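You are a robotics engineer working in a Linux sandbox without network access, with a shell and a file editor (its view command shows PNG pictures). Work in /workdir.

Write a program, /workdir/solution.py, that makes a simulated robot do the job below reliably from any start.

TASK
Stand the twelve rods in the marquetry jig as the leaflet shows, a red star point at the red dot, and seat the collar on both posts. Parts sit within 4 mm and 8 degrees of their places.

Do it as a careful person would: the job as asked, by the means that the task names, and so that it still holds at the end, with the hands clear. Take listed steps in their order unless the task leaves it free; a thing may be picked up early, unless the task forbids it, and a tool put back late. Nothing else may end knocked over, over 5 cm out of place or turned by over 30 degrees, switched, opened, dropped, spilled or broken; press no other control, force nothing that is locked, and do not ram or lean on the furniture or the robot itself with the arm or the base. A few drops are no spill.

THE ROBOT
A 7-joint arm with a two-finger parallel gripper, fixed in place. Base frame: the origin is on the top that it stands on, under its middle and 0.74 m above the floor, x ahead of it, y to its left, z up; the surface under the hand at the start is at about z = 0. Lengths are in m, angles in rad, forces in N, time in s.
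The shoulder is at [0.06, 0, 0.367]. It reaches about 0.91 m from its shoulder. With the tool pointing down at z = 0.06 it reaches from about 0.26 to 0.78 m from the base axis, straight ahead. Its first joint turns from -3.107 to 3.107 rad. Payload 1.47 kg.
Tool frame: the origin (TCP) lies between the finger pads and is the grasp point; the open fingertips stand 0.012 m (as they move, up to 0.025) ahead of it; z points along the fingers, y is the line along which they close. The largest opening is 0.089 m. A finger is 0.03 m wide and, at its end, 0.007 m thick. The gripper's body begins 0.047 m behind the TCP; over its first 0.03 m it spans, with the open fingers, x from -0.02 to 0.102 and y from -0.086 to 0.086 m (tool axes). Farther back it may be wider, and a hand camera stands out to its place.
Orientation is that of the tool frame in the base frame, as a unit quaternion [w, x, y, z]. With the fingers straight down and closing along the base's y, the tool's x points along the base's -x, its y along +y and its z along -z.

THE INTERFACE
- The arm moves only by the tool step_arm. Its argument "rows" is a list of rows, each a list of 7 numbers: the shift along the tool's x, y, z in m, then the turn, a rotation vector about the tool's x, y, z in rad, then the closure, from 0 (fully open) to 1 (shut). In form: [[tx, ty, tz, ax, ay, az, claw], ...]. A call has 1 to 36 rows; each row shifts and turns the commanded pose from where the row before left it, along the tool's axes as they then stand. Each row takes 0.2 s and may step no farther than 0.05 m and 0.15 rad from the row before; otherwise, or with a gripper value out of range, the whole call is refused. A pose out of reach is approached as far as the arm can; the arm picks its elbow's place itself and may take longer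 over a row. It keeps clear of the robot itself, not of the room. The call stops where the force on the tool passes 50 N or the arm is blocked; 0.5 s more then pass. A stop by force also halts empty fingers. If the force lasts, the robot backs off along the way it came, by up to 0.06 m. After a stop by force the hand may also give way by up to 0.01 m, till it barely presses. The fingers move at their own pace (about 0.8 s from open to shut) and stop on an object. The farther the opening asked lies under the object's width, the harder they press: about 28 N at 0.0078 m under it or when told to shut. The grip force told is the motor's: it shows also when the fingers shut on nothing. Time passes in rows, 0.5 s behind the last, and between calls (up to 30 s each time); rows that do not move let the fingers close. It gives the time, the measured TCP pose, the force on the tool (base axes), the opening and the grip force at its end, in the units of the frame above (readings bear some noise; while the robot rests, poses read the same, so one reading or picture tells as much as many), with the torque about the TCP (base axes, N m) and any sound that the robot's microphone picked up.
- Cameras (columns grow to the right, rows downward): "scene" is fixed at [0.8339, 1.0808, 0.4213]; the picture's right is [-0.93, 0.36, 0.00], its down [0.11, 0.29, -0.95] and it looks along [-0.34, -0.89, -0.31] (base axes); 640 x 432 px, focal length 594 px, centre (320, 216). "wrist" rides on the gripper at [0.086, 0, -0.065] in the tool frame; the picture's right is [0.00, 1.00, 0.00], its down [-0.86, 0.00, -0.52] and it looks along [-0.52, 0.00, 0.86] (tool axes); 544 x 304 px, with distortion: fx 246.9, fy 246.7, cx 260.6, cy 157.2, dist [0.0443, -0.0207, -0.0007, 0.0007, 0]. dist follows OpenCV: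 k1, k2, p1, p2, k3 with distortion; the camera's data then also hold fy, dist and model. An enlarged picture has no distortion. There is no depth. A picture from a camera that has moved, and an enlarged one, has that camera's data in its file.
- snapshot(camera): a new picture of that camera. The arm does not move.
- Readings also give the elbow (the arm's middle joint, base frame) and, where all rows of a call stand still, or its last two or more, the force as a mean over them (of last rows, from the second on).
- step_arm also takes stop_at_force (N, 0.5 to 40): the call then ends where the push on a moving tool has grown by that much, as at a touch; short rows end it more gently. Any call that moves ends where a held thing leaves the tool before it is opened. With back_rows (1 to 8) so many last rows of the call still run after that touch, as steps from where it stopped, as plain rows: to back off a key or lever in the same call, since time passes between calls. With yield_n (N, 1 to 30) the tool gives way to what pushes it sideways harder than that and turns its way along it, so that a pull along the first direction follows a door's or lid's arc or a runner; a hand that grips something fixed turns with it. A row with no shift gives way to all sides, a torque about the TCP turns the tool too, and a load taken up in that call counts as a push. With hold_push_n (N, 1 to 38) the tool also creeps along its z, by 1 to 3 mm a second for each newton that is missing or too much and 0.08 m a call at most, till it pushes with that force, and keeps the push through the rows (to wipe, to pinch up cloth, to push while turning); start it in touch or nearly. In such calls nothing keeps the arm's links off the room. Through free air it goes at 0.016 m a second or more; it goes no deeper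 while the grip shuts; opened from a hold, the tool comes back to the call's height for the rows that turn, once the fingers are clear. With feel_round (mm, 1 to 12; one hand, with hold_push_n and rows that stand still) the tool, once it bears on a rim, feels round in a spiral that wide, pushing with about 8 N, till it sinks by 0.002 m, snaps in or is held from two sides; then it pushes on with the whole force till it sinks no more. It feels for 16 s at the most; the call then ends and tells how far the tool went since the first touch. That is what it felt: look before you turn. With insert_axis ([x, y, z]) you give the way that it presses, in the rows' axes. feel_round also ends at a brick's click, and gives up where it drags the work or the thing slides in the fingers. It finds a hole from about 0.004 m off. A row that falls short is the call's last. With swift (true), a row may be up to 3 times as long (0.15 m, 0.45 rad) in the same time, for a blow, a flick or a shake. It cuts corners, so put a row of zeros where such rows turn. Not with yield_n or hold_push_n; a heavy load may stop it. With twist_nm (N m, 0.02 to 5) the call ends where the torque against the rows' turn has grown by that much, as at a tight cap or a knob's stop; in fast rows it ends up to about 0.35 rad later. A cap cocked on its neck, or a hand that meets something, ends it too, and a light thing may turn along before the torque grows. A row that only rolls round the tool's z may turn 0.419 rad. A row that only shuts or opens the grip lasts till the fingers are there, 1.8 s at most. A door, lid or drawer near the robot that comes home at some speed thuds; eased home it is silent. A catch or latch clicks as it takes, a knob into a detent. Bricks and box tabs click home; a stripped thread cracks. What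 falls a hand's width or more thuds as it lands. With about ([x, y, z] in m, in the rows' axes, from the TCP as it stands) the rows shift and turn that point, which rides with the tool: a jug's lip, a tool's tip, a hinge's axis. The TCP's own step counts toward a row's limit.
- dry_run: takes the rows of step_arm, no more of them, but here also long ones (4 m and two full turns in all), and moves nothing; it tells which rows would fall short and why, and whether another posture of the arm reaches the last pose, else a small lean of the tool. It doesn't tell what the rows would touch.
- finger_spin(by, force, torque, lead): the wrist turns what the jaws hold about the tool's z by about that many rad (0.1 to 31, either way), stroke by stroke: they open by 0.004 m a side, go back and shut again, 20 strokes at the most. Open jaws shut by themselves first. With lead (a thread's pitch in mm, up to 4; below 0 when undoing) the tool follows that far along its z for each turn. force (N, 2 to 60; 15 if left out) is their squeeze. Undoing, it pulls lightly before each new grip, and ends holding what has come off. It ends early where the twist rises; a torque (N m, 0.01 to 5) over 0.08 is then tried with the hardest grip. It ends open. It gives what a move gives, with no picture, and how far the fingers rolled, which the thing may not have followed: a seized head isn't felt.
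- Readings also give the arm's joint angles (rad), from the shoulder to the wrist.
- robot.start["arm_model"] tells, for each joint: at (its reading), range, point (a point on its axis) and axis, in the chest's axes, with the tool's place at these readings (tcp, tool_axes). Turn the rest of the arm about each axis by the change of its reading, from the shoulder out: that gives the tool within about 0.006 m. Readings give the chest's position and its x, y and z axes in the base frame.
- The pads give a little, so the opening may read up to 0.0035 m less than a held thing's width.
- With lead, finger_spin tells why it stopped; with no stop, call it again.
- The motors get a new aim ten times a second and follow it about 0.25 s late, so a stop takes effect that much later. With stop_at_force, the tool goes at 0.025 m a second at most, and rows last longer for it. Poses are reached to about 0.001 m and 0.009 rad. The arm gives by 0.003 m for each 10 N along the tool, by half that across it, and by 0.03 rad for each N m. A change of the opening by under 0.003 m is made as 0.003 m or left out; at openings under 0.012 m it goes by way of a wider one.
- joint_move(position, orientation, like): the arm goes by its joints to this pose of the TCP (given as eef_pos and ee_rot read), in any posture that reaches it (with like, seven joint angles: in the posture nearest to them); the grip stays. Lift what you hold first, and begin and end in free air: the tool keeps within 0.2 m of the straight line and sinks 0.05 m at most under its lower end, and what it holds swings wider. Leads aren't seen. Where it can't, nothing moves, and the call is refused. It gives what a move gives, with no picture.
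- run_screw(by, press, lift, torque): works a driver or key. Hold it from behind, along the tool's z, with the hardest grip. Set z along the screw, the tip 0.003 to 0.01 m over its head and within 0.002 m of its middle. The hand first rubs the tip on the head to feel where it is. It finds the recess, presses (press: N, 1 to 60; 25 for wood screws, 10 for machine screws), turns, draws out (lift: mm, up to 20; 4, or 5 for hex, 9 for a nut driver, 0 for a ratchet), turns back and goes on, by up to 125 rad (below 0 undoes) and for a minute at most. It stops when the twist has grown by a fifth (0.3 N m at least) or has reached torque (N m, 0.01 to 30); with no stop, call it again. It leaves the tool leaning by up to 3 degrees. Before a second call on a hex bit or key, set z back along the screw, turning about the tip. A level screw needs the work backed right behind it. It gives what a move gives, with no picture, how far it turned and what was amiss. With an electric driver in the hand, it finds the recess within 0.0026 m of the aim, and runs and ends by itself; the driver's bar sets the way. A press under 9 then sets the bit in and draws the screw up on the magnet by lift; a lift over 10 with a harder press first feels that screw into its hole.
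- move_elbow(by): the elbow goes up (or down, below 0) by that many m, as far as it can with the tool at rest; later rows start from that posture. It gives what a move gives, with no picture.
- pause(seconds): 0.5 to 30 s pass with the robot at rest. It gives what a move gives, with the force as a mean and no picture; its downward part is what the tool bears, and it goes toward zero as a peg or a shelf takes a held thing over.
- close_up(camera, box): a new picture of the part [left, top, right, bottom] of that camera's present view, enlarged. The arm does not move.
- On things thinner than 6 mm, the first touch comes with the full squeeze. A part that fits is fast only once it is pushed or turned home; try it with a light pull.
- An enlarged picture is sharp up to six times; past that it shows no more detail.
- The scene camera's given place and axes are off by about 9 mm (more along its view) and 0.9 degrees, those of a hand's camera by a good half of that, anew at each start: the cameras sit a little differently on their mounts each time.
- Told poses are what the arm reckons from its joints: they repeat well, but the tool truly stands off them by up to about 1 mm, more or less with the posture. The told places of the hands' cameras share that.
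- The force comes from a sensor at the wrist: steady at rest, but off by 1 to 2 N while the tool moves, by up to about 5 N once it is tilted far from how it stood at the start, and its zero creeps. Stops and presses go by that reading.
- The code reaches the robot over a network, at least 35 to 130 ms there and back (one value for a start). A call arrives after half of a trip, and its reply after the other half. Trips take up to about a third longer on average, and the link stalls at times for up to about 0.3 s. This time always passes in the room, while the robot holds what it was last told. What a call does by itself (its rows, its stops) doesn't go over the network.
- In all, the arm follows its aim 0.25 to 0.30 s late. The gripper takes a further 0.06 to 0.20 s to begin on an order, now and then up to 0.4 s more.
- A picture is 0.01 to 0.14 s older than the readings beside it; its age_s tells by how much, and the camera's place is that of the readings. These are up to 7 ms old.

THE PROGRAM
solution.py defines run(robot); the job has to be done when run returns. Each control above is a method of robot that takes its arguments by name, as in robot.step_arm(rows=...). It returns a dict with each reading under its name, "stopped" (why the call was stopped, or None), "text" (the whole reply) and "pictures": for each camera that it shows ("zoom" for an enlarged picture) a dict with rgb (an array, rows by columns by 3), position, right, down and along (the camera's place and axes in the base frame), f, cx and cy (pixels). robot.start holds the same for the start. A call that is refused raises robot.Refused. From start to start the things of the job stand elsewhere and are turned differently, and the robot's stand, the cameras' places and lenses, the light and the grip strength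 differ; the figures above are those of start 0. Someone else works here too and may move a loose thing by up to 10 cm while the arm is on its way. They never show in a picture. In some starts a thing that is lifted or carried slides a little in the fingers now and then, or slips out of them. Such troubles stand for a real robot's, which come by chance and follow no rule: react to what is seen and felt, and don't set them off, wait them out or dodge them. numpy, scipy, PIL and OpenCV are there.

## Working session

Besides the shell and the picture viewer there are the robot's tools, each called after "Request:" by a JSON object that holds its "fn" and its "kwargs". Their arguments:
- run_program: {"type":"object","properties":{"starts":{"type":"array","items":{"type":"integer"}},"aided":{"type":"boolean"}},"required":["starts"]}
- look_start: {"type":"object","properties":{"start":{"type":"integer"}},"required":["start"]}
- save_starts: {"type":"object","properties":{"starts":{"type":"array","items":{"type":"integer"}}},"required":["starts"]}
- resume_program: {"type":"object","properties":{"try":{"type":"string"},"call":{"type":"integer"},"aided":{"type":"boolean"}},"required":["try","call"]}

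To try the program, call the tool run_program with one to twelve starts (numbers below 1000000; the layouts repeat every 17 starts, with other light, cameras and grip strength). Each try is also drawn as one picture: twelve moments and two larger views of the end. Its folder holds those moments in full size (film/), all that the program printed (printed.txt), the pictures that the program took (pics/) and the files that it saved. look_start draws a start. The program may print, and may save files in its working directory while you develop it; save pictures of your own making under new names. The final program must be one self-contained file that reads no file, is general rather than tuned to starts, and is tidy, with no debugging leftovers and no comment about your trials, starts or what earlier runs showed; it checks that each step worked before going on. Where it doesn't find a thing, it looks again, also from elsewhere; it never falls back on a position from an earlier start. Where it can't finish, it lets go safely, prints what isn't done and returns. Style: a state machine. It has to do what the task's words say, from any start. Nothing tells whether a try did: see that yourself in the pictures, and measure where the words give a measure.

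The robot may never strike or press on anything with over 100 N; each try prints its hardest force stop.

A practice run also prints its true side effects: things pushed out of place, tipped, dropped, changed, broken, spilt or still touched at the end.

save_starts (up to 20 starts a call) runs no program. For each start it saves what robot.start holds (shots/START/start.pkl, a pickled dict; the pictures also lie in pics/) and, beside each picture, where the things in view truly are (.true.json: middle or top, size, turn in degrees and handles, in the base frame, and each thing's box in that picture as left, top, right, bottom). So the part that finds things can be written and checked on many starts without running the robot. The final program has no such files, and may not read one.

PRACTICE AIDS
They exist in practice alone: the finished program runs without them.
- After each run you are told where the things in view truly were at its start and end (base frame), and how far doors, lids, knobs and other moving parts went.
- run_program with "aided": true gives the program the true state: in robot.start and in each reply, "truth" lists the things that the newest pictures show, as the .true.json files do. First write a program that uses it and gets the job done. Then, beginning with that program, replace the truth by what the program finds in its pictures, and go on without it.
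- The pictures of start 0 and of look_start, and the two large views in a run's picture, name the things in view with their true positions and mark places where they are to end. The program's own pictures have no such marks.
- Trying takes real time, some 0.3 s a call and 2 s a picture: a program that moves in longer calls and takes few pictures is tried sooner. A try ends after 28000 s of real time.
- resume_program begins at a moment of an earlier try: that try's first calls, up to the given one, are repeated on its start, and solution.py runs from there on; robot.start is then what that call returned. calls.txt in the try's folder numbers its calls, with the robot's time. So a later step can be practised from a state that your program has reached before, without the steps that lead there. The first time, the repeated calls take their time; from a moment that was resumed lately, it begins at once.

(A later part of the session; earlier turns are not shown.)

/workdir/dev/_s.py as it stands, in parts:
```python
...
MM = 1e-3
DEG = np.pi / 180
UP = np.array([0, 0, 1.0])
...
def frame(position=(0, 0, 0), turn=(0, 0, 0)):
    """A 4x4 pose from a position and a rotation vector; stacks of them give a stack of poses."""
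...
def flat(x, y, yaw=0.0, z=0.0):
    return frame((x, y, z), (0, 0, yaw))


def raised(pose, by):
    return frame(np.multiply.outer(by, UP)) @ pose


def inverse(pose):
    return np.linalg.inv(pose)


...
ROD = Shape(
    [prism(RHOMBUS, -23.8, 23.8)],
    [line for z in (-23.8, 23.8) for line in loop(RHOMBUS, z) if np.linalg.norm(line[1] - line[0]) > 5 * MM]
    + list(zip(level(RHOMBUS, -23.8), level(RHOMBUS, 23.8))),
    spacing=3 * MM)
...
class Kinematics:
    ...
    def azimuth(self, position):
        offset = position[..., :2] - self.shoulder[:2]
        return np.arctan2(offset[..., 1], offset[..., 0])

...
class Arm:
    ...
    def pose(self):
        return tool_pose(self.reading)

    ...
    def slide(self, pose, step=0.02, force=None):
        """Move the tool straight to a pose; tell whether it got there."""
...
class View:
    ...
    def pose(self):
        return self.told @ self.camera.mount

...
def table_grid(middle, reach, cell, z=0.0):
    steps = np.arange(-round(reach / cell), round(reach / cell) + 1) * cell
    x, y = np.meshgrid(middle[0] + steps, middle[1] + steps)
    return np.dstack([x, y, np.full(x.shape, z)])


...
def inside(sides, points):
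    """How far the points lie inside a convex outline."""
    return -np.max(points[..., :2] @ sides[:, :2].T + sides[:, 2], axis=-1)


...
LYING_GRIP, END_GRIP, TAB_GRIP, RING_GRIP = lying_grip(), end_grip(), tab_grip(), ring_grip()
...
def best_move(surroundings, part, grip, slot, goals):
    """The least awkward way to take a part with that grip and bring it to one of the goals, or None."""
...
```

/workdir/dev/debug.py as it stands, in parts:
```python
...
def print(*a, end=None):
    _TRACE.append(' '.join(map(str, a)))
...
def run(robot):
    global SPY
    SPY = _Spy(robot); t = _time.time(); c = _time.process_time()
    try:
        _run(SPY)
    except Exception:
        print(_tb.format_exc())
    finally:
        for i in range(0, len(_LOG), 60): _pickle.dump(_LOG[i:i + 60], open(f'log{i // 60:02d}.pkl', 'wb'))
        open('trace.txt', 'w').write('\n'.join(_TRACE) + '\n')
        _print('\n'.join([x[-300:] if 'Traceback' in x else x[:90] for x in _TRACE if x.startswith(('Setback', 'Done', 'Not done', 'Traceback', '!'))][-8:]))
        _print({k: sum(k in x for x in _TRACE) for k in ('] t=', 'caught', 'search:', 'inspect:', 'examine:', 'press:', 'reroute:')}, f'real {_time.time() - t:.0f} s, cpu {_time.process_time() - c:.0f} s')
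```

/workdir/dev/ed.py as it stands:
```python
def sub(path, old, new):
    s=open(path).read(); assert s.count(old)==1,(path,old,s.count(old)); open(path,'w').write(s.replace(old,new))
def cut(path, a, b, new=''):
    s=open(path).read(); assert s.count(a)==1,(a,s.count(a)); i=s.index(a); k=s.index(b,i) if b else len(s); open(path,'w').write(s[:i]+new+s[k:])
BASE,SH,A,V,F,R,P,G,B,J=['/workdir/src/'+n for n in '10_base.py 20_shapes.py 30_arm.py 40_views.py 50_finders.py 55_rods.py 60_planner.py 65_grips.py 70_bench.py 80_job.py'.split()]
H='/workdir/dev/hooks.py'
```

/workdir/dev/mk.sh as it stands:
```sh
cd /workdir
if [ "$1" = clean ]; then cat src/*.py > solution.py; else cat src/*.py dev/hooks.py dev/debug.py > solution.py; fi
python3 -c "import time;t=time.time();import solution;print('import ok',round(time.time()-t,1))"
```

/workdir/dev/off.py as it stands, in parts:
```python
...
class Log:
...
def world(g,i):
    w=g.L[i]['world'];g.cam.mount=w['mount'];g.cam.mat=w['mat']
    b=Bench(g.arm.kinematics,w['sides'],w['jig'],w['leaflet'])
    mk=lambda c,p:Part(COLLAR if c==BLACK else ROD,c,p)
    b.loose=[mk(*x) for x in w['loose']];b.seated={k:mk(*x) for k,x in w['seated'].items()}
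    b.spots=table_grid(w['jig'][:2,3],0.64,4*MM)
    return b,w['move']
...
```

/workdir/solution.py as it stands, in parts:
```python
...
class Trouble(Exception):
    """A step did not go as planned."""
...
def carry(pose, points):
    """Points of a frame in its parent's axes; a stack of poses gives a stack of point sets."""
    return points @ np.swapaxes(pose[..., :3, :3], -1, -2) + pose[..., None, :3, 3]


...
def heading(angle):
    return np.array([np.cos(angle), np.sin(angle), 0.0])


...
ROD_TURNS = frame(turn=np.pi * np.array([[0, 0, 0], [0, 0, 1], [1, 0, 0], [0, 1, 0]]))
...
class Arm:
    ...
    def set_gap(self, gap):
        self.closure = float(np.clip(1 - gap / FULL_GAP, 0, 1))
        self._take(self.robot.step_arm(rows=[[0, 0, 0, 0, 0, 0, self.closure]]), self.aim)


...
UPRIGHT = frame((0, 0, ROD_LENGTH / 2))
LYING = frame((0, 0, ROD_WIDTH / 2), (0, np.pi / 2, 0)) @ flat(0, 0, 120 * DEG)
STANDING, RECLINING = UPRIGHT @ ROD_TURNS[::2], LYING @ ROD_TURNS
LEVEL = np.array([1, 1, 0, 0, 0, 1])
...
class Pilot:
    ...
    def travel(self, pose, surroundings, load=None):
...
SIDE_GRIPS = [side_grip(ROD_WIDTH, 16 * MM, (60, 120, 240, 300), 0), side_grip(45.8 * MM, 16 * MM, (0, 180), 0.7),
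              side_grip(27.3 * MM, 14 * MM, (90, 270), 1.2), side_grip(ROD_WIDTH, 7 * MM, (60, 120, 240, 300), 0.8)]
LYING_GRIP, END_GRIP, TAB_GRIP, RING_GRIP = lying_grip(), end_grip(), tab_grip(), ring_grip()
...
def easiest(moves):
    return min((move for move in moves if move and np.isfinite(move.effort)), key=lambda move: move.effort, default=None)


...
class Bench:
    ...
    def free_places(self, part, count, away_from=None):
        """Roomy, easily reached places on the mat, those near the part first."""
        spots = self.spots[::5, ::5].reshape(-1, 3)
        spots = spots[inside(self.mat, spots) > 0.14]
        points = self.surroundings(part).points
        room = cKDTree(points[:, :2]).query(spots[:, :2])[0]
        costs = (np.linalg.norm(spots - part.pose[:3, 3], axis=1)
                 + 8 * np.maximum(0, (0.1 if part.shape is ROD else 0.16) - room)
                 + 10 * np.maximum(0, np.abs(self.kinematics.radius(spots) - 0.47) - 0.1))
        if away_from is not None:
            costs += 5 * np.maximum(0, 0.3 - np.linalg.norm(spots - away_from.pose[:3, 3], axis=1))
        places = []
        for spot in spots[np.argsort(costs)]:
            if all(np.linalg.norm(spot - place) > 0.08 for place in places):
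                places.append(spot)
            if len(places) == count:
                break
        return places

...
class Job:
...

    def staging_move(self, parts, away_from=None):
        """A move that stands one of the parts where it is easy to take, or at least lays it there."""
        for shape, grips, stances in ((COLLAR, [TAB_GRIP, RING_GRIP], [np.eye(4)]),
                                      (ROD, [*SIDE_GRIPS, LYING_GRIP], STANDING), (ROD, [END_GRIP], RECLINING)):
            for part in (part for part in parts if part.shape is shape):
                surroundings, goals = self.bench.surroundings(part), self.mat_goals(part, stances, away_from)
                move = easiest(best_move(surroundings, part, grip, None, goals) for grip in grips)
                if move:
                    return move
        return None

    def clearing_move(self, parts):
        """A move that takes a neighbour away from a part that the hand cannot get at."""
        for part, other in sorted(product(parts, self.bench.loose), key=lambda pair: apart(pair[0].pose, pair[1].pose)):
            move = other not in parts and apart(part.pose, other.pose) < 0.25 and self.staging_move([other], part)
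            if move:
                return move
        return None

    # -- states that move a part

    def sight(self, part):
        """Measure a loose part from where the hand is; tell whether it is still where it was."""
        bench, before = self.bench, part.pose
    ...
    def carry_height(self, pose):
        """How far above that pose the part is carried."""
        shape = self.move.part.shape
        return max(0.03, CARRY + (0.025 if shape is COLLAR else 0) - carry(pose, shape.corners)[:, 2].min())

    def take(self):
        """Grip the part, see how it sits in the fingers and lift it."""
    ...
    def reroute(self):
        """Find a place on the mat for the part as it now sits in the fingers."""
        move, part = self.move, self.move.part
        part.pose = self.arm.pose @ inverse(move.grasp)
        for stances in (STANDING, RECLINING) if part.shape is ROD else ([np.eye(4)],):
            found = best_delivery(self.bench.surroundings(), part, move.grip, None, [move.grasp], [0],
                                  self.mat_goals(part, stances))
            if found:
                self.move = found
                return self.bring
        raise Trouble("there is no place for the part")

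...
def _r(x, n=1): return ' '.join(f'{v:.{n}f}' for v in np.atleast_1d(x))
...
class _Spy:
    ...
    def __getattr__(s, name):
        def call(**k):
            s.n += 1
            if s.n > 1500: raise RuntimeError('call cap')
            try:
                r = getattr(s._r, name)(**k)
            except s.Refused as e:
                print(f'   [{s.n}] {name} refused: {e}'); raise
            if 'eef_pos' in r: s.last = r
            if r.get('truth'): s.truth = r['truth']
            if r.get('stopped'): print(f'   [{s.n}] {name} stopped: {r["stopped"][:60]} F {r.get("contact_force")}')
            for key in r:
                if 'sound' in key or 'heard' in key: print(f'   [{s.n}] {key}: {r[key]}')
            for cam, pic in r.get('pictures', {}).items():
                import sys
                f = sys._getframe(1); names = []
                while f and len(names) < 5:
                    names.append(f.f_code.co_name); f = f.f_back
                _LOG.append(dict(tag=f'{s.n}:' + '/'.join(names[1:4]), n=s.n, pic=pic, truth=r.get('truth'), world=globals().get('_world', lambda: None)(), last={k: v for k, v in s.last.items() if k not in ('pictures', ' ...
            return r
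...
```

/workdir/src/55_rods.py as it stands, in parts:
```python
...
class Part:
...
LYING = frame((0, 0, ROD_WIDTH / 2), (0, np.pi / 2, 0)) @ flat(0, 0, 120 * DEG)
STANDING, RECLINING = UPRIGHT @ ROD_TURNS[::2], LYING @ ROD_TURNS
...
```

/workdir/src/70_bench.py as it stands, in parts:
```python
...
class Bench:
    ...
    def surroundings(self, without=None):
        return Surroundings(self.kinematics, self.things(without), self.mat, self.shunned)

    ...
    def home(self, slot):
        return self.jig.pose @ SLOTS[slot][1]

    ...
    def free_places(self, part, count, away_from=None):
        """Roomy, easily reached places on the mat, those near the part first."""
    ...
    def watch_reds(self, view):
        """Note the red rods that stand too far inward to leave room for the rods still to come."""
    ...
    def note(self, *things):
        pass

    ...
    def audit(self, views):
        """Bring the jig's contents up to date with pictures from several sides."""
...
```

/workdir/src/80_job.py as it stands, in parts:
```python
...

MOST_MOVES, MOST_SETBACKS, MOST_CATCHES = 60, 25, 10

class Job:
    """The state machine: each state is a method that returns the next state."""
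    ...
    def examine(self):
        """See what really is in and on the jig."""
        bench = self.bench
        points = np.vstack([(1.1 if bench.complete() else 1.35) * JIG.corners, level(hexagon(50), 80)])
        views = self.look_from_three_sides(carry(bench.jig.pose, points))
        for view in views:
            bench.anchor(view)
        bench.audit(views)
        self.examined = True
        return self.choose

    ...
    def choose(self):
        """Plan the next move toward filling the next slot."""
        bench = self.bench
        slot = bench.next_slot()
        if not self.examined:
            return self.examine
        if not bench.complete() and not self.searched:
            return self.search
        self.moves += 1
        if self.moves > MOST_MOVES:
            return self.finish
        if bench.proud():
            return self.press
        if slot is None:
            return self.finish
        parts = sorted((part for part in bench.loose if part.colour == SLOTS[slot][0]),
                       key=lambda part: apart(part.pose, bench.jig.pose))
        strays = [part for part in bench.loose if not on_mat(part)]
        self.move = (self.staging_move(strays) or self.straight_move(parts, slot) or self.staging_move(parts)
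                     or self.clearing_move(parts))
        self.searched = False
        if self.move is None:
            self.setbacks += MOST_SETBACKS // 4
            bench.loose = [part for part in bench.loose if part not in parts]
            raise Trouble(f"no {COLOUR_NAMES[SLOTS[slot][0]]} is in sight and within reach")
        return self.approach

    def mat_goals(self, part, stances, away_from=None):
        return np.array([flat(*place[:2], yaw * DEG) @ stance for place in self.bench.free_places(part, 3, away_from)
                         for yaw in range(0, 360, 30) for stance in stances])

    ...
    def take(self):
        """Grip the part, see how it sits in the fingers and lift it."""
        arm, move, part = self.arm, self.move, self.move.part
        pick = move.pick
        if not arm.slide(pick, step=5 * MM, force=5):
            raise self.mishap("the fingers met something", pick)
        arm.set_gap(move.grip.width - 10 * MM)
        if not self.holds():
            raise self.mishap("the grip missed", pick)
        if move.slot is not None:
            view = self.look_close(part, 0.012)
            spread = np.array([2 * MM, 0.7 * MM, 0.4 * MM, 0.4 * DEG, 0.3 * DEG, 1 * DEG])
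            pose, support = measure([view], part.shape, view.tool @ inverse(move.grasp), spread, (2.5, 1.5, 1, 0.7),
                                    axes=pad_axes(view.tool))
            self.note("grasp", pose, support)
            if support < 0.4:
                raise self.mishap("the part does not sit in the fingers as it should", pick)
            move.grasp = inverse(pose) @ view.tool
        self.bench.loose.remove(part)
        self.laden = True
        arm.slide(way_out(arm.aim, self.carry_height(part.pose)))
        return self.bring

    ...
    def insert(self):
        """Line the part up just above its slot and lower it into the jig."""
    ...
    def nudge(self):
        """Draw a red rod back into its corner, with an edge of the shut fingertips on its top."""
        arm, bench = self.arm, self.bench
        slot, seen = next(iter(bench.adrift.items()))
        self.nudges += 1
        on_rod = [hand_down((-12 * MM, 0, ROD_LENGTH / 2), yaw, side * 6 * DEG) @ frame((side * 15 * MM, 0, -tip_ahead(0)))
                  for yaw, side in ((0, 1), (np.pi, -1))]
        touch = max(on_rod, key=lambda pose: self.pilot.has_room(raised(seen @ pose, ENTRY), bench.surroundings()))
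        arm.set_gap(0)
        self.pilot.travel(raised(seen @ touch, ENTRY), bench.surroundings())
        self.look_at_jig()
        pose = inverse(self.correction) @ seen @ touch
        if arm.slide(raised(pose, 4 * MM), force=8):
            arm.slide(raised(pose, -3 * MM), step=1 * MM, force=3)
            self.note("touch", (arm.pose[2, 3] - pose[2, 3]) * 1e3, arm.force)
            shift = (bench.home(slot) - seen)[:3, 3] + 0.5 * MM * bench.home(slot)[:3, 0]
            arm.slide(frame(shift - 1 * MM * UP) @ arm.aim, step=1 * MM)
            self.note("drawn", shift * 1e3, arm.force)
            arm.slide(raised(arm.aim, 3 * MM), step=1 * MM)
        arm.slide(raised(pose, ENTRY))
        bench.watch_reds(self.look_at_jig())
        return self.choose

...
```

Request:
{"fn": "resume_program", "kwargs": {"try": "024_start4", "call": 396, "aided": true}}

```text
start 4: the program ran to its end; ended at 582 s after 33 calls; force stops 0; side effects: none; picture: runs/025_start4/film.png
truly, at the start (base frame, m): red marquetry rod middle [0.326, 0.327, 0.025], turned 124.0 degrees; yellow marquetry rod middle [0.241, -0.054, 0.025], turned 137.0 degrees; red marquetry rod middle [0.648, 0.281, 0.025], turned -129.0 degrees; yellow marquetry rod middle [0.567, 0.516, 0.025], turned 36.0 degrees; red marquetry rod middle [0.479, 0.033, 0.025], turned -124.0 degrees; yellow marquetry rod middle [0.24, -0.184, 0.025], turned -160.0 degrees; brown marquetry rod middle [0.501, 0.424, 0.025], turned -40.0 degrees; brown marquetry rod middle [0.626, 0.182, 0.025], turned 15.0 degrees; brown marquetry rod middle [0.673, 0.393, 0.025], turned 87.0 degrees; brown marquetry rod middle [0.272, 0.107, 0.025], turned -140.0 degrees; brown marquetry rod middle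 [0.175, -0.081, 0.025], turned -80.0 degrees; brown marquetry rod middle [0.315, -0.1, 0.025], turned -155.0 degrees; clamping collar middle [0.367, -0.197, 0.007], turned -136.0 degrees; leaflet middle [0.709, -0.046, 0.133], turned -132.0 degrees
truly, at the end (base frame, m): red marquetry rod middle [0.429, 0.107, 0.037], turned -105.0 degrees; yellow marquetry rod middle [0.241, -0.054, 0.025], turned 137.0 degrees; red marquetry rod middle [0.648, 0.281, 0.025], turned -129.0 degrees; yellow marquetry rod middle [0.567, 0.516, 0.025], turned 36.0 degrees; red marquetry rod middle [0.417, 0.149, 0.037], turned -45.0 degrees; yellow marquetry rod middle [0.24, -0.184, 0.025], turned -160.0 degrees; brown marquetry rod middle [0.405, 0.101, 0.037], turned -46.0 degrees; brown marquetry rod middle [0.475, 0.12, 0.037], turned 75.0 degrees; brown marquetry rod middle [0.394, 0.142, 0.037], turned 75.0 degrees; brown marquetry rod middle [0.465, 0.161, 0.037], turned -45.0 degrees; brown marquetry rod middle [0.425, 0.171, 0.037], turned 15.0 degrees; brown marquetry rod middle [0.446, 0.09, 0.037], turned 15.0 degrees; clamping collar middle [0.367, -0.197, 0.007], turned -136.0 degrees; leaflet middle [0.709, -0.046, 0.133], turned -132.0 degrees

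{'] t=': 0, 'caught': 0, 'search:': 0, 'inspect:': 0, 'examine:': 0, 'press:': 0, 'reroute:': 0} real 28 s, cpu 1 s
```

```bash
cd /workdir && cat runs/025_start4/trace.txt
```

```text
before 0:(-0.6,-0.1|0,0) 1:(0.3,0.1|1,0) 2:(0.3,-0.1|-1,0) 3:(0.5,0.1|0,0) 4:(-0.6,-0.7|0,0) 5:(0.5,-0.1|0,0) 6:(1.3,-0.1|0,0) 7:(-4.6,3.2|0,0)
{7: array([-5.4,  3.1])}
   [8] step_arm stopped: stopped in row 7: the force on the tool changed by as much a F [-0.4, -0.3, 0.2]
   [8|3] touch 0.849286922225509 [-0.4 -0.3  0.2]
   [9|3] drawn [-4.49870778 -4.95213578  0.        ] [0.3 0.9 2.4]
after 0:(-0.6,-0.1|0,0) 1:(0.3,0.1|1,0) 2:(0.3,-0.1|-1,0) 3:(0.5,0.1|0,0) 4:(-0.6,-0.7|0,0) 5:(0.5,-0.1|0,0) 6:(1.3,-0.1|0,0) 7:(-1.2,2.1|0,0)
{7: array([-2. ,  1.2])}
   [18] step_arm stopped: stopped in row 7: the force on the tool changed by as much a F [-0.4, -0.2, 0.2]
   [18|6] touch 0.8017882894903183 [-0.4 -0.2  0.2]
   [19|6] drawn [-1.83904228 -2.14588518  0.        ] [0.1 1.2 2.5]
after 0:(-0.6,-0.1|0,0) 1:(0.3,0.1|0,0) 2:(0.3,-0.1|-1,0) 3:(0.5,0.1|0,0) 4:(-0.6,-0.7|0,0) 5:(0.5,-0.1|0,0) 6:(1.3,-0.1|0,0) 7:(-0.9,1.1|0,0)
{7: array([-1.4,  1.1])}
   [28] step_arm stopped: stopped in row 7: the force on the tool changed by as much a F [-0.4, -0.1, 0.0]
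   [28|9] touch 0.8185786883402324 [-0.4 -0.1  0. ]
   [29|9] drawn [-1.54404933 -1.55125144  0.        ] [0.3 0.8 2.4]
after 0:(-0.6,-0.1|0,0) 1:(0.3,0.1|0,0) 2:(0.3,-0.1|-1,0) 3:(0.5,0.1|0,0) 4:(-0.6,-0.7|0,0) 5:(0.5,-0.1|0,0) 6:(1.3,-0.1|0,0) 7:(0.3,0.4|0,0)
```

```bash
cd /workdir && python3 - <<'E'
import sys;sys.path.insert(0,'dev')
from ed import *
sub(J,'''            self.note("touch", (arm.pose[2, 3] - pose[2, 3]) * 1e3, arm.force)
            shift = (bench.home(slot) - seen)[:3, 3] + 0.5 * MM * bench.home(slot)[:3, 0]
            arm.slide(frame(shift - 1 * MM * UP) @ arm.aim, step=1 * MM)
            self.note("drawn", shift * 1e3, arm.force)
''','''            arm.slide(raised(arm.aim, -1.3 * MM))
            arm.slide(frame((bench.home(slot) @ frame((1 * MM, 0, 0)) - seen)[:3, 3]) @ arm.aim, step=1 * MM)
            self.note("drawn", slot, ((inverse(bench.home(slot)) @ seen)[:2, 3] * 1e3).round(1), arm.force)
''')
sub(J,'''        self.moves += 1
''','''        if bench.adrift and self.nudges < MOST_NUDGES:
            return self.nudge
        self.moves += 1
''')
sub(J,"MOST_MOVES, MOST_SETBACKS, MOST_CATCHES = 60, 25, 10","MOST_MOVES, MOST_SETBACKS, MOST_CATCHES, MOST_NUDGES = 60, 25, 10, 4")
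sub(J,'''        self.laden = True
''','''        self.laden, self.nudges = True, 0
''')
sub(J,'''        bench.audit(views)
''','''        bench.audit(views)
        bench.watch_reds(views[-1])
''')
sub('dev/debug.py',"'press:', 'reroute:')","'press:', 'reroute:', 'drawn')")
E
grep -n "t=\|Setback\|search\|inspect\|reroute" runs/024_start15/trace.txt | cut -c1-190 | head -32
```

```text
6:[32] t=41 slot 0 brown rod at 0.653 -0.178 0.025 tilt 0 -> 0.479 -0.149 0.037 w 24/40 lean 0/0 effort 0.0
8:[44] inspect: jig 0.4997 -0.1856 179.94 mount 3.7 0.4 7.8 missing [0, 0, 0, 0] seated 0 log 20
9:[44] t=68 slot 0 brown rod at 0.346 -0.221 0.025 tilt 0 -> 0.479 -0.149 0.037 w 24/40 lean 0/0 effort 0.0
17:[77] t=112 slot 1 brown rod at 0.611 -0.336 0.025 tilt 0 -> 0.521 -0.149 0.037 w 24/40 lean 0/0 effort 0.2
25:[110] t=150 slot 2 brown rod at 0.687 -0.265 0.025 tilt 0 -> 0.542 -0.186 0.037 w 24/40 lean 0/0 effort 0.4
33:[143] t=190 slot 3 brown rod at 0.299 -0.411 0.025 tilt 0 -> 0.458 -0.186 0.037 w 24/40 lean 0/0 effort 0.3
41:[177] t=231 slot None brown rod at 0.765 -0.222 0.025 tilt 0 -> 0.480 -0.366 0.025 w 24/40 lean 15/15 effort 0.1
45:[193] t=265 slot 4 brown rod at 0.480 -0.366 0.025 tilt 0 -> 0.479 -0.222 0.037 w 24/40 lean 0/0 effort 0.1
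53:[225] t=303 slot None brown rod at 0.202 0.001 0.025 tilt 0 -> 0.020 -0.386 0.025 w 46/62 lean 30/30 effort 1.3
57:[243] t=336 slot 5 brown rod at 0.020 -0.386 0.025 tilt 0 -> 0.521 -0.222 0.037 w 24/40 lean 0/0 effort 1.9
63:Setback: the held thing left the tool; the commanded pose is now the measured one.
64:[261] search: jig 0.4997 -0.1856 179.94 mount 3.7 0.4 7.8 missing [0, 0, 0, 0] seated 5 log 64
67:[267] t=371 slot None brown rod at 0.445 -0.359 0.012 tilt 90 -> 0.440 -0.366 0.025 w 24/31 lean 36/70 effort 3.3
74:[289] t=406 slot 5 brown rod at 0.440 -0.366 0.025 tilt 0 -> 0.521 -0.222 0.037 w 24/40 lean 0/0 effort 1.9
82:[322] t=445 slot 6 red rod at 0.546 -0.047 0.025 tilt 0 -> 0.500 -0.210 0.037 w 24/40 lean 0/0 effort 3.9
90:[352] t=481 slot 7 red rod at 0.265 -0.351 0.025 tilt 0 -> 0.521 -0.173 0.037 w 24/40 lean 0/0 effort 3.9
98:[382] t=518 slot None red rod at 0.159 -0.153 0.025 tilt 0 -> 0.280 -0.306 0.025 w 24/40 lean 15/15 effort 1.3
102:[398] t=549 slot 8 red rod at 0.280 -0.306 0.025 tilt 0 -> 0.479 -0.173 0.037 w 24/40 lean 0/0 effort 3.9
110:[428] t=581 slot 9 yellow rod at 0.596 -0.408 0.025 tilt 0 -> 0.479 -0.198 0.037 w 24/40 lean 0/0 effort 3.9
118:[458] t=618 slot 10 yellow rod at 0.140 -0.350 0.025 tilt 0 -> 0.521 -0.198 0.037 w 24/40 lean 0/0 effort 3.9
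130:[497] t=666 slot None yellow rod at 0.841 -0.238 0.025 tilt 0 -> 0.500 -0.366 0.025 w 24/40 lean 30/30 effort 0.5
134:[514] t=697 slot 11 yellow rod at 0.500 -0.366 0.025 tilt 0 -> 0.500 -0.161 0.037 w 24/40 lean 0/0 effort 3.9
139:Setback: the held thing left the tool; the commanded pose is now the measured one.
140:[530] search: jig 0.4997 -0.1856 179.94 mount 3.7 0.4 7.8 missing [0, 0, 0, 0] seated 11 log 120
144:[536] t=729 slot None yellow rod at 0.457 -0.312 0.012 tilt 90 -> 0.460 -0.366 0.012 w 50/64 lean 0/0 effort -0.3
148:Setback: the part slipped out.
149:[552] search: jig 0.4997 -0.1856 179.94 mount 3.7 0.4 7.8 missing [0, 0, 0, 0] seated 11 log 127
153:[558] t=770 slot None yellow rod at 0.452 -0.355 0.012 tilt 90 -> 0.460 -0.366 0.012 w 50/64 lean 0/0 effort -0.3
157:[572] t=796 slot None yellow rod at 0.460 -0.366 0.012 tilt 90 -> 0.460 -0.366 0.012 w 50/64 lean 0/0 effort -0.3
161:[586] t=819 slot None yellow rod at 0.460 -0.366 0.012 tilt 90 -> 0.460 -0.366 0.012 w 50/64 lean 0/0 effort -0.3
165:[600] t=842 slot None yellow rod at 0.460 -0.366 0.012 tilt 90 -> 0.460 -0.366 0.012 w 50/64 lean 0/0 effort -0.3
169:[614] t=864 slot None yellow rod at 0.460 -0.366 0.012 tilt 90 -> 0.460 -0.366 0.012 w 50/64 lean 0/0 effort -0.3
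```

```bash
cd /workdir/dev && cat > t32.py <<'E'
from off import *
g=Log('024_start15');b,m=world(g,134)
b.spots=table_grid(b.jig.pose[:2,3],0.7,4*MM);b.spots[inside(b.mat,b.spots)<0.015]=np.nan
j=Job.__new__(Job);j.bench=b
part=b.loose[0];print(part.pose,len(b.loose))
S=b.surroundings(part);goals=j.mat_goals(part,STANDING)
for place in b.free_places(part,3):
    out=[];t=time.time()
    for yaw in range(0,360,30):
        p=Part(ROD,part.colour,flat(*place[:2],yaw*DEG)@LYING)
        mv=best_move(S,p,LYING_GRIP,None,goals)
        out.append(f'{mv.effort:.1f}' if mv else ' - ')
    print(place,b.kinematics.azimuth(place)/DEG,*out,round(time.time()-t,1))
E
python3 t32.py
```

```text
[[ 0.946 -0.326  0.     0.777]
 [ 0.326  0.946  0.    -0.015]
 [ 0.     0.     1.     0.   ]
 [ 0.     0.     0.     1.   ]] 2
[ 0.26  -0.346  0.   ] -59.958236993712525 2.7 2.7 2.7 2.7 2.7 2.7 2.7 2.7 2.7 2.7 2.7 2.7 6.0
[ 0.28  -0.426  0.   ] -62.68012971913978 2.7 2.7 2.7 2.7 2.7  -   -   -  2.7 2.7 2.7 2.7 4.1
[ 0.18  -0.366  0.   ] -71.85471605791959 2.7 2.7 2.7 2.7 2.7 2.7 3.5 2.7 2.7 2.7 2.7 2.7 5.7
```

```bash
cd /workdir && python3 - <<'E'
import sys;sys.path.insert(0,'dev')
from ed import *
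cut(J,"    def staging_move(","    def clearing_move(",'''    def staging_move(self, parts, away_from=None):
        """A move that puts one of the parts upright where it is easy to take."""
        for part in parts:
            grips, stances = ([*SIDE_GRIPS, LYING_GRIP], STANDING) if part.shape is ROD else ([TAB_GRIP, RING_GRIP], LEVEL_WAY)
            surroundings, goals = self.bench.surroundings(part), self.mat_goals(part, stances, away_from)
            move = easiest(best_move(surroundings, part, grip, None, goals) for grip in grips)
            if move:
                return move
        return self.laying_move([part for part in parts if part.shape is ROD], away_from)

    def laying_move(self, rods, away_from):
        """A move that lays one of the rods where it can be stood up."""
        for rod in rods:
            surroundings, stands = self.bench.surroundings(rod), self.mat_goals(rod, STANDING)
            goals = self.mat_goals(rod, RECLINING, away_from)
            while len(goals) and (move := easiest(best_move(surroundings, rod, grip, None, goals)
                                                  for grip in (END_GRIP, *SIDE_GRIPS))):
                if best_move(surroundings, Part(ROD, rod.colour, move.goal), LYING_GRIP, None, stands):
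                    return move
                goals = goals[np.linalg.norm(goals[:, :3, 3] - move.goal[:3, 3], axis=1) > 0.01]
        return None

''')
sub(J,"for stances in (STANDING, RECLINING) if part.shape is ROD else ([np.eye(4)],):","for stances in (STANDING, RECLINING) if part.shape is ROD else (LEVEL_WAY,):")
sub(R,"STANDING, RECLINING = UPRIGHT @ ROD_TURNS[::2], LYING @ ROD_TURNS","STANDING, RECLINING, LEVEL_WAY = UPRIGHT @ ROD_TURNS[::2], LYING @ ROD_TURNS, [np.eye(4)]")
sub(B,'''        """Roomy, easily reached places on the mat, those near the part first."""''','''        """Roomy, easily reached places elsewhere on the mat, those near the part first."""''')
sub(B,'''        spots = spots[inside(self.mat, spots) > 0.14]
''','''        spots = spots[(inside(self.mat, spots) > 0.14) & (np.linalg.norm(spots - part.pose[:3, 3], axis=1) > 0.06)]
''')
E
cat > dev/sab.py <<'E'

# ---- development only: drop parts over the jig
_bring = Job.bring
def _sab_bring(self):
    m = self.move; done = self.__dict__.setdefault('sabotaged', set())
    rng = self.__dict__.setdefault('rng', np.random.default_rng(int(abs(self.bench.jig.pose[0, 3]) * 1e6)))
    if m.slot in SAB and m.slot not in done:
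        done.add(m.slot)
        off = frame(rng.uniform(0, 1) ** 0.7 * SAB_R * heading(rng.uniform(0, 6.3)))
        load = carry(inverse(m.grasp), m.part.shape.corners)
        self.pilot.travel(off @ raised(m.goal @ m.grasp, self.carry_height(m.goal)), self.bench.surroundings(), load)
        self.arm.set_gap(m.grip.width + 6 * MM); self.arm.set_gap(m.grip.width - 10 * MM)
        print('!DROP slot', m.slot, _r(off[:2, 3] * 1e3))
        raise Trouble('the part slipped out')
    return _bring(self)
_sab_bring.__name__ = 'bring'
Job.bring = _sab_bring
E
sh dev/mk.sh && (echo "SAB, SAB_R = (1, 3, 5, 7, 9, 11), 0.09"; cat dev/sab.py) >> solution.py && sed -i 's/if s.n > 1500/if s.n > 1100/' solution.py
```

```text
import ok 0.8
```

Request:
{"fn": "run_program", "kwargs": {"starts": [0,2], "aided": true}}

```text
start 0: the program ran to its end; ended at 1439 s after 1100 calls; force stops 0; side effects: yosegi brown4 is still touched; picture: runs/026_start0/film.png
truly, at the start (base frame, m): red marquetry rod middle [0.611, 0.288, 0.025], turned 178.0 degrees; yellow marquetry rod middle [0.261, 0.191, 0.025], turned 151.0 degrees; red marquetry rod middle [0.781, 0.219, 0.025], turned -160.0 degrees; yellow marquetry rod middle [0.741, 0.449, 0.025], turned -90.0 degrees; red marquetry rod middle [0.39, 0.067, 0.025], turned -8.0 degrees; yellow marquetry rod middle [0.399, -0.107, 0.025], turned -146.0 degrees; brown marquetry rod middle [0.511, 0.347, 0.025], turned -91.0 degrees; brown marquetry rod middle [0.68, 0.171, 0.025], turned 169.0 degrees; brown marquetry rod middle [0.66, 0.343, 0.025], turned -31.0 degrees; brown marquetry rod middle [0.411, 0.211, 0.025], turned -150.0 degrees; brown marquetry rod middle [0.189, 0.062, 0.025], turned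 -92.0 degrees; brown marquetry rod middle [0.385, -0.037, 0.025], turned -150.0 degrees; clamping collar middle [0.461, -0.212, 0.007], turned -124.0 degrees
truly, at the end (base frame, m): red marquetry rod middle [0.611, 0.288, 0.025], turned 178.0 degrees; yellow marquetry rod middle [0.261, 0.191, 0.025], turned 151.0 degrees; red marquetry rod middle [0.781, 0.219, 0.025], turned -160.0 degrees; yellow marquetry rod middle [0.741, 0.449, 0.025], turned -90.0 degrees; red marquetry rod middle [0.39, 0.067, 0.025], turned -8.0 degrees; yellow marquetry rod middle [0.399, -0.107, 0.025], turned -146.0 degrees; brown marquetry rod middle [0.515, 0.147, 0.024], turned -46.0 degrees; brown marquetry rod middle [0.546, 0.119, 0.037], turned -105.0 degrees; brown marquetry rod middle [0.259, 0.095, 0.012], turned 151.0 degrees; brown marquetry rod middle [0.517, 0.09, 0.094], turned -165.0 degrees; brown marquetry rod middle [0.189, 0.062, 0.025], turned -92.0 degrees; brown marquetry rod middle [0.475, 0.101, 0.037], turned -46.0 degrees; clamping collar middle [0.461, -0.212, 0.007], turned -124.0 degrees; leaflet middle [0.78, -0.003, 0.133], turned -141.0 degrees
Setback: the part does not go in.
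Setback: the part does not go in.
Setback: the part does not sit in the fingers as it should.
Setback: the part does not go in.
Setback: the grip missed.
Setback: the part does not go in.
Setback: the held thing left the tool; the commanded pose is now the measured one.
    if not self._take(self.robot.step_arm(rows=rows, **guard), part[-1]):
                      ~~~~~~~~~~~~~~~~~~~^^^^^^^^^^^^^^^^^^^^
  File "solution.py", line 1958, in call
    if s.n > 1100: raise RuntimeError('call cap')
                   ^^^^^^^^^^^^^^^^^^^^^^^^^^^^^^
RuntimeError: call cap

{'] t=': 33, 'caught': 111, 'search:': 10, 'inspect:': 5, 'examine:': 16, 'press:': 0, 'reroute:': 13, 'drawn': 0} real 1000 s, cpu 84 s

start 2: the program ran to its end; ended at 1389 s after 935 calls; force stops 0; side effects: none; picture: runs/026_start2/film.png
truly, at the start (base frame, m): red marquetry rod middle [0.594, -0.286, 0.025], turned 75.0 degrees; yellow marquetry rod middle [0.177, -0.172, 0.025], turned -162.0 degrees; red marquetry rod middle [0.679, -0.33, 0.025], turned -70.0 degrees; yellow marquetry rod middle [0.881, -0.172, 0.025], turned 136.0 degrees; red marquetry rod middle [0.254, -0.296, 0.025], turned -74.0 degrees; yellow marquetry rod middle [0.093, -0.225, 0.025], turned 151.0 degrees; brown marquetry rod middle [0.672, -0.249, 0.025], turned -24.0 degrees; brown marquetry rod middle [0.474, -0.394, 0.025], turned 12.0 degrees; brown marquetry rod middle [0.756, -0.345, 0.025], turned -11.0 degrees; brown marquetry rod middle [0.314, -0.108, 0.025], turned -43.0 degrees; brown marquetry rod middle [0.222, -0.103, 0.025], turned -144.0 degrees; brown marquetry rod middle [0.184, -0.322, 0.025], turned -172.0 degrees; clamping collar middle [0.152, -0.457, 0.007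], turned 153.0 degrees; leaflet middle [0.519, -0.542, 0.133], turned 180.0 degrees
truly, at the end (base frame, m): red marquetry rod middle [0.45, -0.241, 0.037], turned 89.0 degrees; yellow marquetry rod middle [0.472, -0.252, 0.037], turned -150.0 degrees; red marquetry rod middle [0.429, -0.277, 0.037], turned 30.0 degrees; yellow marquetry rod middle [0.422, -0.4, 0.012], turned 133.0 degrees; red marquetry rod middle [0.472, -0.278, 0.037], turned -30.0 degrees; yellow marquetry rod middle [0.428, -0.252, 0.037], turned 150.0 degrees; brown marquetry rod middle [0.408, -0.265, 0.037], turned -90.0 degrees; brown marquetry rod middle [0.471, -0.302, 0.037], turned 30.0 degrees; brown marquetry rod middle [0.429, -0.228, 0.037], turned -150.0 degrees; brown marquetry rod middle [0.43, -0.301, 0.037], turned -30.0 degrees; brown marquetry rod middle [0.471, -0.228, 0.037], turned -30.0 degrees; brown marquetry rod middle [0.492, -0.265, 0.037], turned -90.0 degrees; clamping collar middle [0.152, -0.457, 0.007], turned 153.0 degrees; leaflet middle [0.519, -0.542, 0.133], turned 180.0 degrees
Setback: the part slipped out.
!DROP slot 9 -43.3 -73.3
Setback: the part slipped out.
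!DROP slot 11 -22.9 -7.7
Setback: the part slipped out.
Setback: no yellow rod is in sight and within reach.
Setback: no yellow rod is in sight and within reach.
Not done: yellow rod (step 12), collar (step 13).
{'] t=': 41, 'caught': 4, 'search:': 13, 'inspect:': 2, 'examine:': 8, 'press:': 0, 'reroute:': 2, 'drawn': 2} real 926 s, cpu 109 s
```

```bash
cd /workdir && grep "t=\|Setback\|search\|inspect\|reroute\|examine\|DROP\|drawn" runs/026_start0/trace.txt | sed 's/jig [-0-9. ]*mount [-0-9. ]*//' | cut -c1-200 | head -36; echo; grep "t=\|Setback\|search\|inspect\|reroute\|examine\|DROP\|drawn" runs/026_start2/trace.txt | sed 's/jig [-0-9. ]*mount [-0-9. ]*//' | cut -c1-170
```

```text
[32] t=36 slot 0 brown rod at 0.411 0.211 0.025 tilt 0 -> 0.546 0.120 0.037 w 24/40 lean 0/0 effort 0.0
[44] inspect: missing [0, 0, 0, 0] seated 0 log 20
[44] t=58 slot 0 brown rod at 0.471 0.279 0.024 tilt 0 -> 0.546 0.120 0.037 w 24/40 lean 0/0 effort 0.0
[77] t=95 slot 1 brown rod at 0.680 0.170 0.025 tilt 0 -> 0.516 0.090 0.037 w 24/40 lean 0/0 effort 0.2
!DROP slot 1 -40.6 -52.5
Setback: the part slipped out.
[96] search: missing [0, 0, 0, 0] seated 1 log 32
[102] examine: missing [0, 0, 0, 0] seated 1 log 35
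[102] t=132 slot 1 brown rod at 0.475 0.038 0.025 tilt 0 -> 0.516 0.090 0.037 w 24/40 lean 0/0 effort 1.0
[105] t=138 slot 1 brown rod at 0.469 0.031 0.025 tilt 0 -> 0.516 0.090 0.037 w 24/40 lean 0/0 effort 0.6
[116] reroute: missing [1, 0, 0, 0] seated 1 log 40
[123] t=168 slot 1 brown rod at 0.365 0.251 0.025 tilt 0 -> 0.516 0.090 0.037 w 24/40 lean 0/0 effort 0.2
[126] t=171 slot 1 brown rod at 0.360 0.238 0.025 tilt 0 -> 0.516 0.090 0.037 w 24/40 lean 0/0 effort 0.2
[159] t=204 slot 2 brown rod at 0.385 -0.038 0.025 tilt 0 -> 0.476 0.101 0.037 w 24/40 lean 0/0 effort 0.4
[192] t=242 slot 3 brown rod at 0.511 0.346 0.025 tilt 0 -> 0.535 0.160 0.037 w 24/40 lean 0/0 effort 0.3
!DROP slot 3 -42.7 -58.8
Setback: the part slipped out.
[211] search: missing [0, 0, 0, 0] seated 3 log 60
[217] examine: missing [0, 0, 0, 0] seated 3 log 63
[217] t=280 slot 3 brown rod at 0.660 0.342 0.025 tilt 0 -> 0.535 0.160 0.037 w 24/40 lean 0/0 effort 0.3
Setback: the part does not go in.
[264] reroute: missing [1, 0, 0, 0] seated 3 log 69
[277] examine: missing [0, 0, 0, 0] seated 3 log 72
[277] t=353 slot 3 brown rod at 0.405 0.291 0.025 tilt 0 -> 0.535 0.160 0.037 w 24/40 lean 0/0 effort 0.3
Setback: the part does not go in.
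[323] reroute: missing [1, 0, 0, 0] seated 3 log 78
Setback: the held thing left the tool; the commanded pose is now the measured one.
[331] search: missing [0, 0, 0, 0] seated 3 log 80
[337] examine: missing [0, 0, 0, 0] seated 3 log 83
[337] t=429 slot 3 brown rod at 0.404 0.291 0.025 tilt 0 -> 0.535 0.160 0.037 w 24/40 lean 0/0 effort 1.9
Setback: the part does not go in.
[383] reroute: missing [1, 0, 0, 0] seated 3 log 89
[396] examine: missing [0, 0, 0, 0] seated 3 log 92
[396] t=504 slot 3 brown rod at 0.405 0.291 0.025 tilt 0 -> 0.535 0.160 0.037 w 24/40 lean 0/0 effort 1.9
Setback: the part does not go in.
[441] reroute: missing [1, 0, 0, 0] seated 3 log 98

[32] t=36 slot 0 brown rod at 0.475 -0.394 0.025 tilt 0 -> 0.472 -0.301 0.037 w 24/40 lean 0/0 effort -0.0
[64] t=80 slot 1 brown rod at 0.314 -0.107 0.025 tilt 0 -> 0.430 -0.301 0.037 w 24/40 lean 0/0 effort 0.2
!DROP slot 1 -48.0 -17.6
Setback: the part slipped out.
[83] search: missing [0, 0, 0, 0] seated 1 log 27
[89] examine: missing [0, 0, 0, 0] seated 1 log 30
[89] t=117 slot 1 brown rod at 0.393 -0.320 0.025 tilt 0 -> 0.430 -0.301 0.037 w 24/40 lean 0/0 effort 0.3
[92] t=124 slot 1 brown rod at 0.399 -0.321 0.025 tilt 0 -> 0.430 -0.301 0.037 w 24/40 lean 0/0 effort 0.3
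[101] inspect: missing [0, 0, 0, 0] seated 1 log 35 STRAY 0.392 -0.323 0.033 tilt 62 | true-own -0.5 -0.7 -0.4 yaw -0.6 tilt 63
[101] t=139 slot None brown rod at 0.392 -0.323 0.033 tilt 62 -> 0.430 -0.085 0.025 w 46/62 lean 38/30 effort 1.8
[119] t=174 slot 1 brown rod at 0.430 -0.085 0.025 tilt 0 -> 0.430 -0.301 0.037 w 24/40 lean 0/0 effort 0.2
[152] t=213 slot 2 brown rod at 0.674 -0.248 0.025 tilt 0 -> 0.408 -0.265 0.037 w 24/40 lean 0/0 effort 0.4
[185] t=256 slot 3 brown rod at 0.185 -0.322 0.025 tilt 0 -> 0.492 -0.265 0.037 w 24/40 lean 0/0 effort 0.3
!DROP slot 3 -12.6 76.4
Setback: the part slipped out.
[205] search: missing [0, 0, 0, 0] seated 3 log 56
[211] examine: missing [0, 0, 0, 0] seated 3 log 59
[211] t=294 slot None brown rod at 0.433 -0.105 0.012 tilt 90 -> 0.570 -0.025 0.025 w 24/31 lean 36/70 effort 2.7
[226] t=322 slot 3 brown rod at 0.570 -0.025 0.025 tilt 0 -> 0.492 -0.265 0.037 w 24/40 lean 0/0 effort 0.3
Setback: the held thing left the tool; the commanded pose is now the measured one.
[242] search: missing [0, 0, 0, 0] seated 3 log 66
[242] t=346 slot 3 brown rod at 0.567 -0.066 0.025 tilt 0 -> 0.492 -0.265 0.037 w 24/40 lean 0/0 effort 0.3
[275] t=385 slot None brown rod at 0.222 -0.103 0.025 tilt 0 -> 0.550 -0.085 0.025 w 24/40 lean 15/15 effort 0.1
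Setback: the held thing left the tool; the commanded pose is now the measured one.
[290] search: missing [0, 0, 0, 0] seated 4 log 77
[290] t=412 slot None brown rod at 0.453 -0.074 0.012 tilt 90 -> 0.570 -0.025 0.025 w 24/31 lean 36/70 effort 2.7
[304] t=438 slot 4 brown rod at 0.570 -0.025 0.025 tilt 0 -> 0.471 -0.229 0.037 w 24/40 lean 0/0 effort 0.1
[337] t=474 slot None brown rod at 0.757 -0.345 0.025 tilt 0 -> 0.610 -0.105 0.025 w 24/40 lean 15/15 effort 0.1
[353] t=508 slot 5 brown rod at 0.610 -0.105 0.025 tilt 0 -> 0.429 -0.229 0.037 w 24/40 lean 0/0 effort 1.9
!DROP slot 5 -30.2 -78.0
Setback: the part slipped out.
[372] search: missing [0, 0, 0, 0] seated 5 log 93
[378] examine: missing [0, 0, 0, 0] seated 5 log 96
[378] t=545 slot None brown rod at 0.308 -0.178 0.012 tilt 90 -> 0.430 -0.085 0.012 w 50/64 lean 15/15 effort 0.9
[392] t=573 slot None brown rod at 0.430 -0.085 0.012 tilt 90 -> 0.430 -0.025 0.025 w 24/31 lean 36/70 effort 2.7
Setback: the part slipped out.
[408] search: missing [0, 0, 0, 0] seated 5 log 102
[408] t=602 slot 5 brown rod at 0.428 -0.017 0.025 tilt 0 -> 0.429 -0.229 0.037 w 24/40 lean 0/0 effort 1.9
[420] reroute: missing [1, 0, 0, 0] seated 5 log 106
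[426] t=633 slot 5 brown rod at 0.430 -0.085 0.025 tilt 0 -> 0.429 -0.229 0.037 w 24/40 lean 0/0 effort 1.9
[458] t=669 slot 6 red rod at 0.596 -0.284 0.025 tilt 0 -> 0.450 -0.241 0.037 w 24/40 lean 0/0 effort 3.9
   [494|121] drawn 6 [-4.   0.8] [ 0.2 -1.2  2. ]
[497] t=721 slot 7 red rod at 0.254 -0.295 0.025 tilt 0 -> 0.429 -0.277 0.037 w 24/40 lean 0/0 effort 3.9
!DROP slot 7 53.8 -14.4
Setback: the part slipped out.
[516] search: missing [0, 0, 0, 0] seated 7 log 127
[522] examine: missing [0, 0, 0, 0] seated 7 log 130
[522] t=758 slot 7 red rod at 0.680 -0.329 0.025 tilt 0 -> 0.429 -0.277 0.037 w 24/40 lean 0/0 effort 3.9
Setback: the held thing left the tool; the commanded pose is now the measured one.
[538] search: missing [0, 0, 0, 0] seated 7 log 135
[544] examine: missing [0, 0, 0, 0] seated 7 log 138
[544] t=790 slot None red rod at 0.618 -0.237 0.012 tilt 90 -> 0.610 -0.105 0.012 w 50/64 lean 0/0 effort -0.3
[558] t=820 slot None red rod at 0.610 -0.105 0.012 tilt 90 -> 0.610 -0.045 0.025 w 24/31 lean 36/70 effort 3.1
Setback: the part slipped out.
[572] search: missing [0, 0, 0, 0] seated 7 log 144
[572] t=844 slot None red rod at 0.613 -0.370 0.012 tilt 90 -> 0.610 -0.045 0.025 w 24/31 lean 36/70 effort 2.9
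[591] t=874 slot 7 red rod at 0.610 -0.045 0.025 tilt 0 -> 0.429 -0.277 0.037 w 24/40 lean 0/0 effort 3.9
[621] t=908 slot None red rod at 0.634 -0.180 0.012 tilt 90 -> 0.610 -0.105 0.012 w 50/64 lean 0/0 effort -0.3
[635] t=941 slot None red rod at 0.610 -0.105 0.012 tilt 90 -> 0.610 -0.045 0.025 w 24/31 lean 36/70 effort 3.1
Setback: the part slipped out.
[649] search: missing [0, 0, 0, 0] seated 8 log 159
[649] t=965 slot None red rod at 0.631 -0.219 0.012 tilt 90 -> 0.590 -0.025 0.025 w 24/31 lean 36/70 effort 2.7
[664] t=992 slot 8 red rod at 0.590 -0.025 0.025 tilt 0 -> 0.471 -0.277 0.037 w 24/40 lean 0/0 effort 3.9
[694] t=1028 slot None yellow rod at 0.176 -0.172 0.025 tilt 0 -> 0.250 -0.325 0.025 w 24/40 lean 15/15 effort 0.1
[709] t=1059 slot 9 yellow rod at 0.250 -0.325 0.025 tilt 0 -> 0.471 -0.253 0.037 w 24/40 lean 0/0 effort 3.9
!DROP slot 9 -43.3 -73.3
Setback: the part slipped out.
[728] search: missing [0, 0, 0, 0] seated 9 log 175
[734] examine: missing [0, 0, 0, 0] seated 9 log 178
[734] t=1097 slot None yellow rod at 0.416 -0.334 0.025 tilt 0 -> 0.430 -0.085 0.025 w 46/62 lean 15/15 effort 1.6
[743] inspect: missing [0, 0, 0, 0] seated 9 log 182 STRAY 0.429 -0.326 0.053 tilt 0 | true-own -0.7 0.1 -0.0 yaw 0.2 tilt 0
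[743] t=1115 slot None yellow rod at 0.429 -0.326 0.053 tilt 0 -> 0.430 -0.085 0.025 w 46/62 lean 0/0 effort 1.4
[758] t=1145 slot 9 yellow rod at 0.430 -0.085 0.025 tilt 0 -> 0.471 -0.253 0.037 w 24/40 lean 0/0 effort 3.9
   [795|192] drawn 8 [-1.3 -1.5] [-1.3  0.   2.4]
[798] t=1193 slot None yellow rod at 0.093 -0.225 0.025 tilt 0 -> -0.030 -0.365 0.025 w 24/40 lean 15/15 effort 0.1
[814] t=1225 slot 10 yellow rod at -0.030 -0.365 0.025 tilt 0 -> 0.429 -0.253 0.037 w 24/40 lean 0/0 effort 3.9
[828] reroute: missing [0, 0, 1, 0] seated 10 log 199
[835] t=1255 slot 10 yellow rod at 0.430 -0.085 0.025 tilt 0 -> 0.429 -0.253 0.037 w 24/40 lean 0/0 effort 3.9
[872] t=1292 slot None yellow rod at 0.882 -0.171 0.025 tilt 0 -> 0.610 -0.105 0.025 w 24/40 lean 30/30 effort 1.1
[888] t=1324 slot 11 yellow rod at 0.610 -0.105 0.025 tilt 0 -> 0.450 -0.289 0.037 w 24/40 lean 0/0 effort 3.9
!DROP slot 11 -22.9 -7.7
Setback: the part slipped out.
[907] search: missing [0, 0, 0, 0] seated 11 log 213
[913] examine: missing [0, 0, 0, 0] seated 11 log 216
Setback: no yellow rod is in sight and within reach.
[928] search: missing [0, 0, 0, 0] seated 11 log 223
[934] examine: missing [0, 0, 0, 0] seated 11 log 226
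Setback: no yellow rod is in sight and within reach.
```

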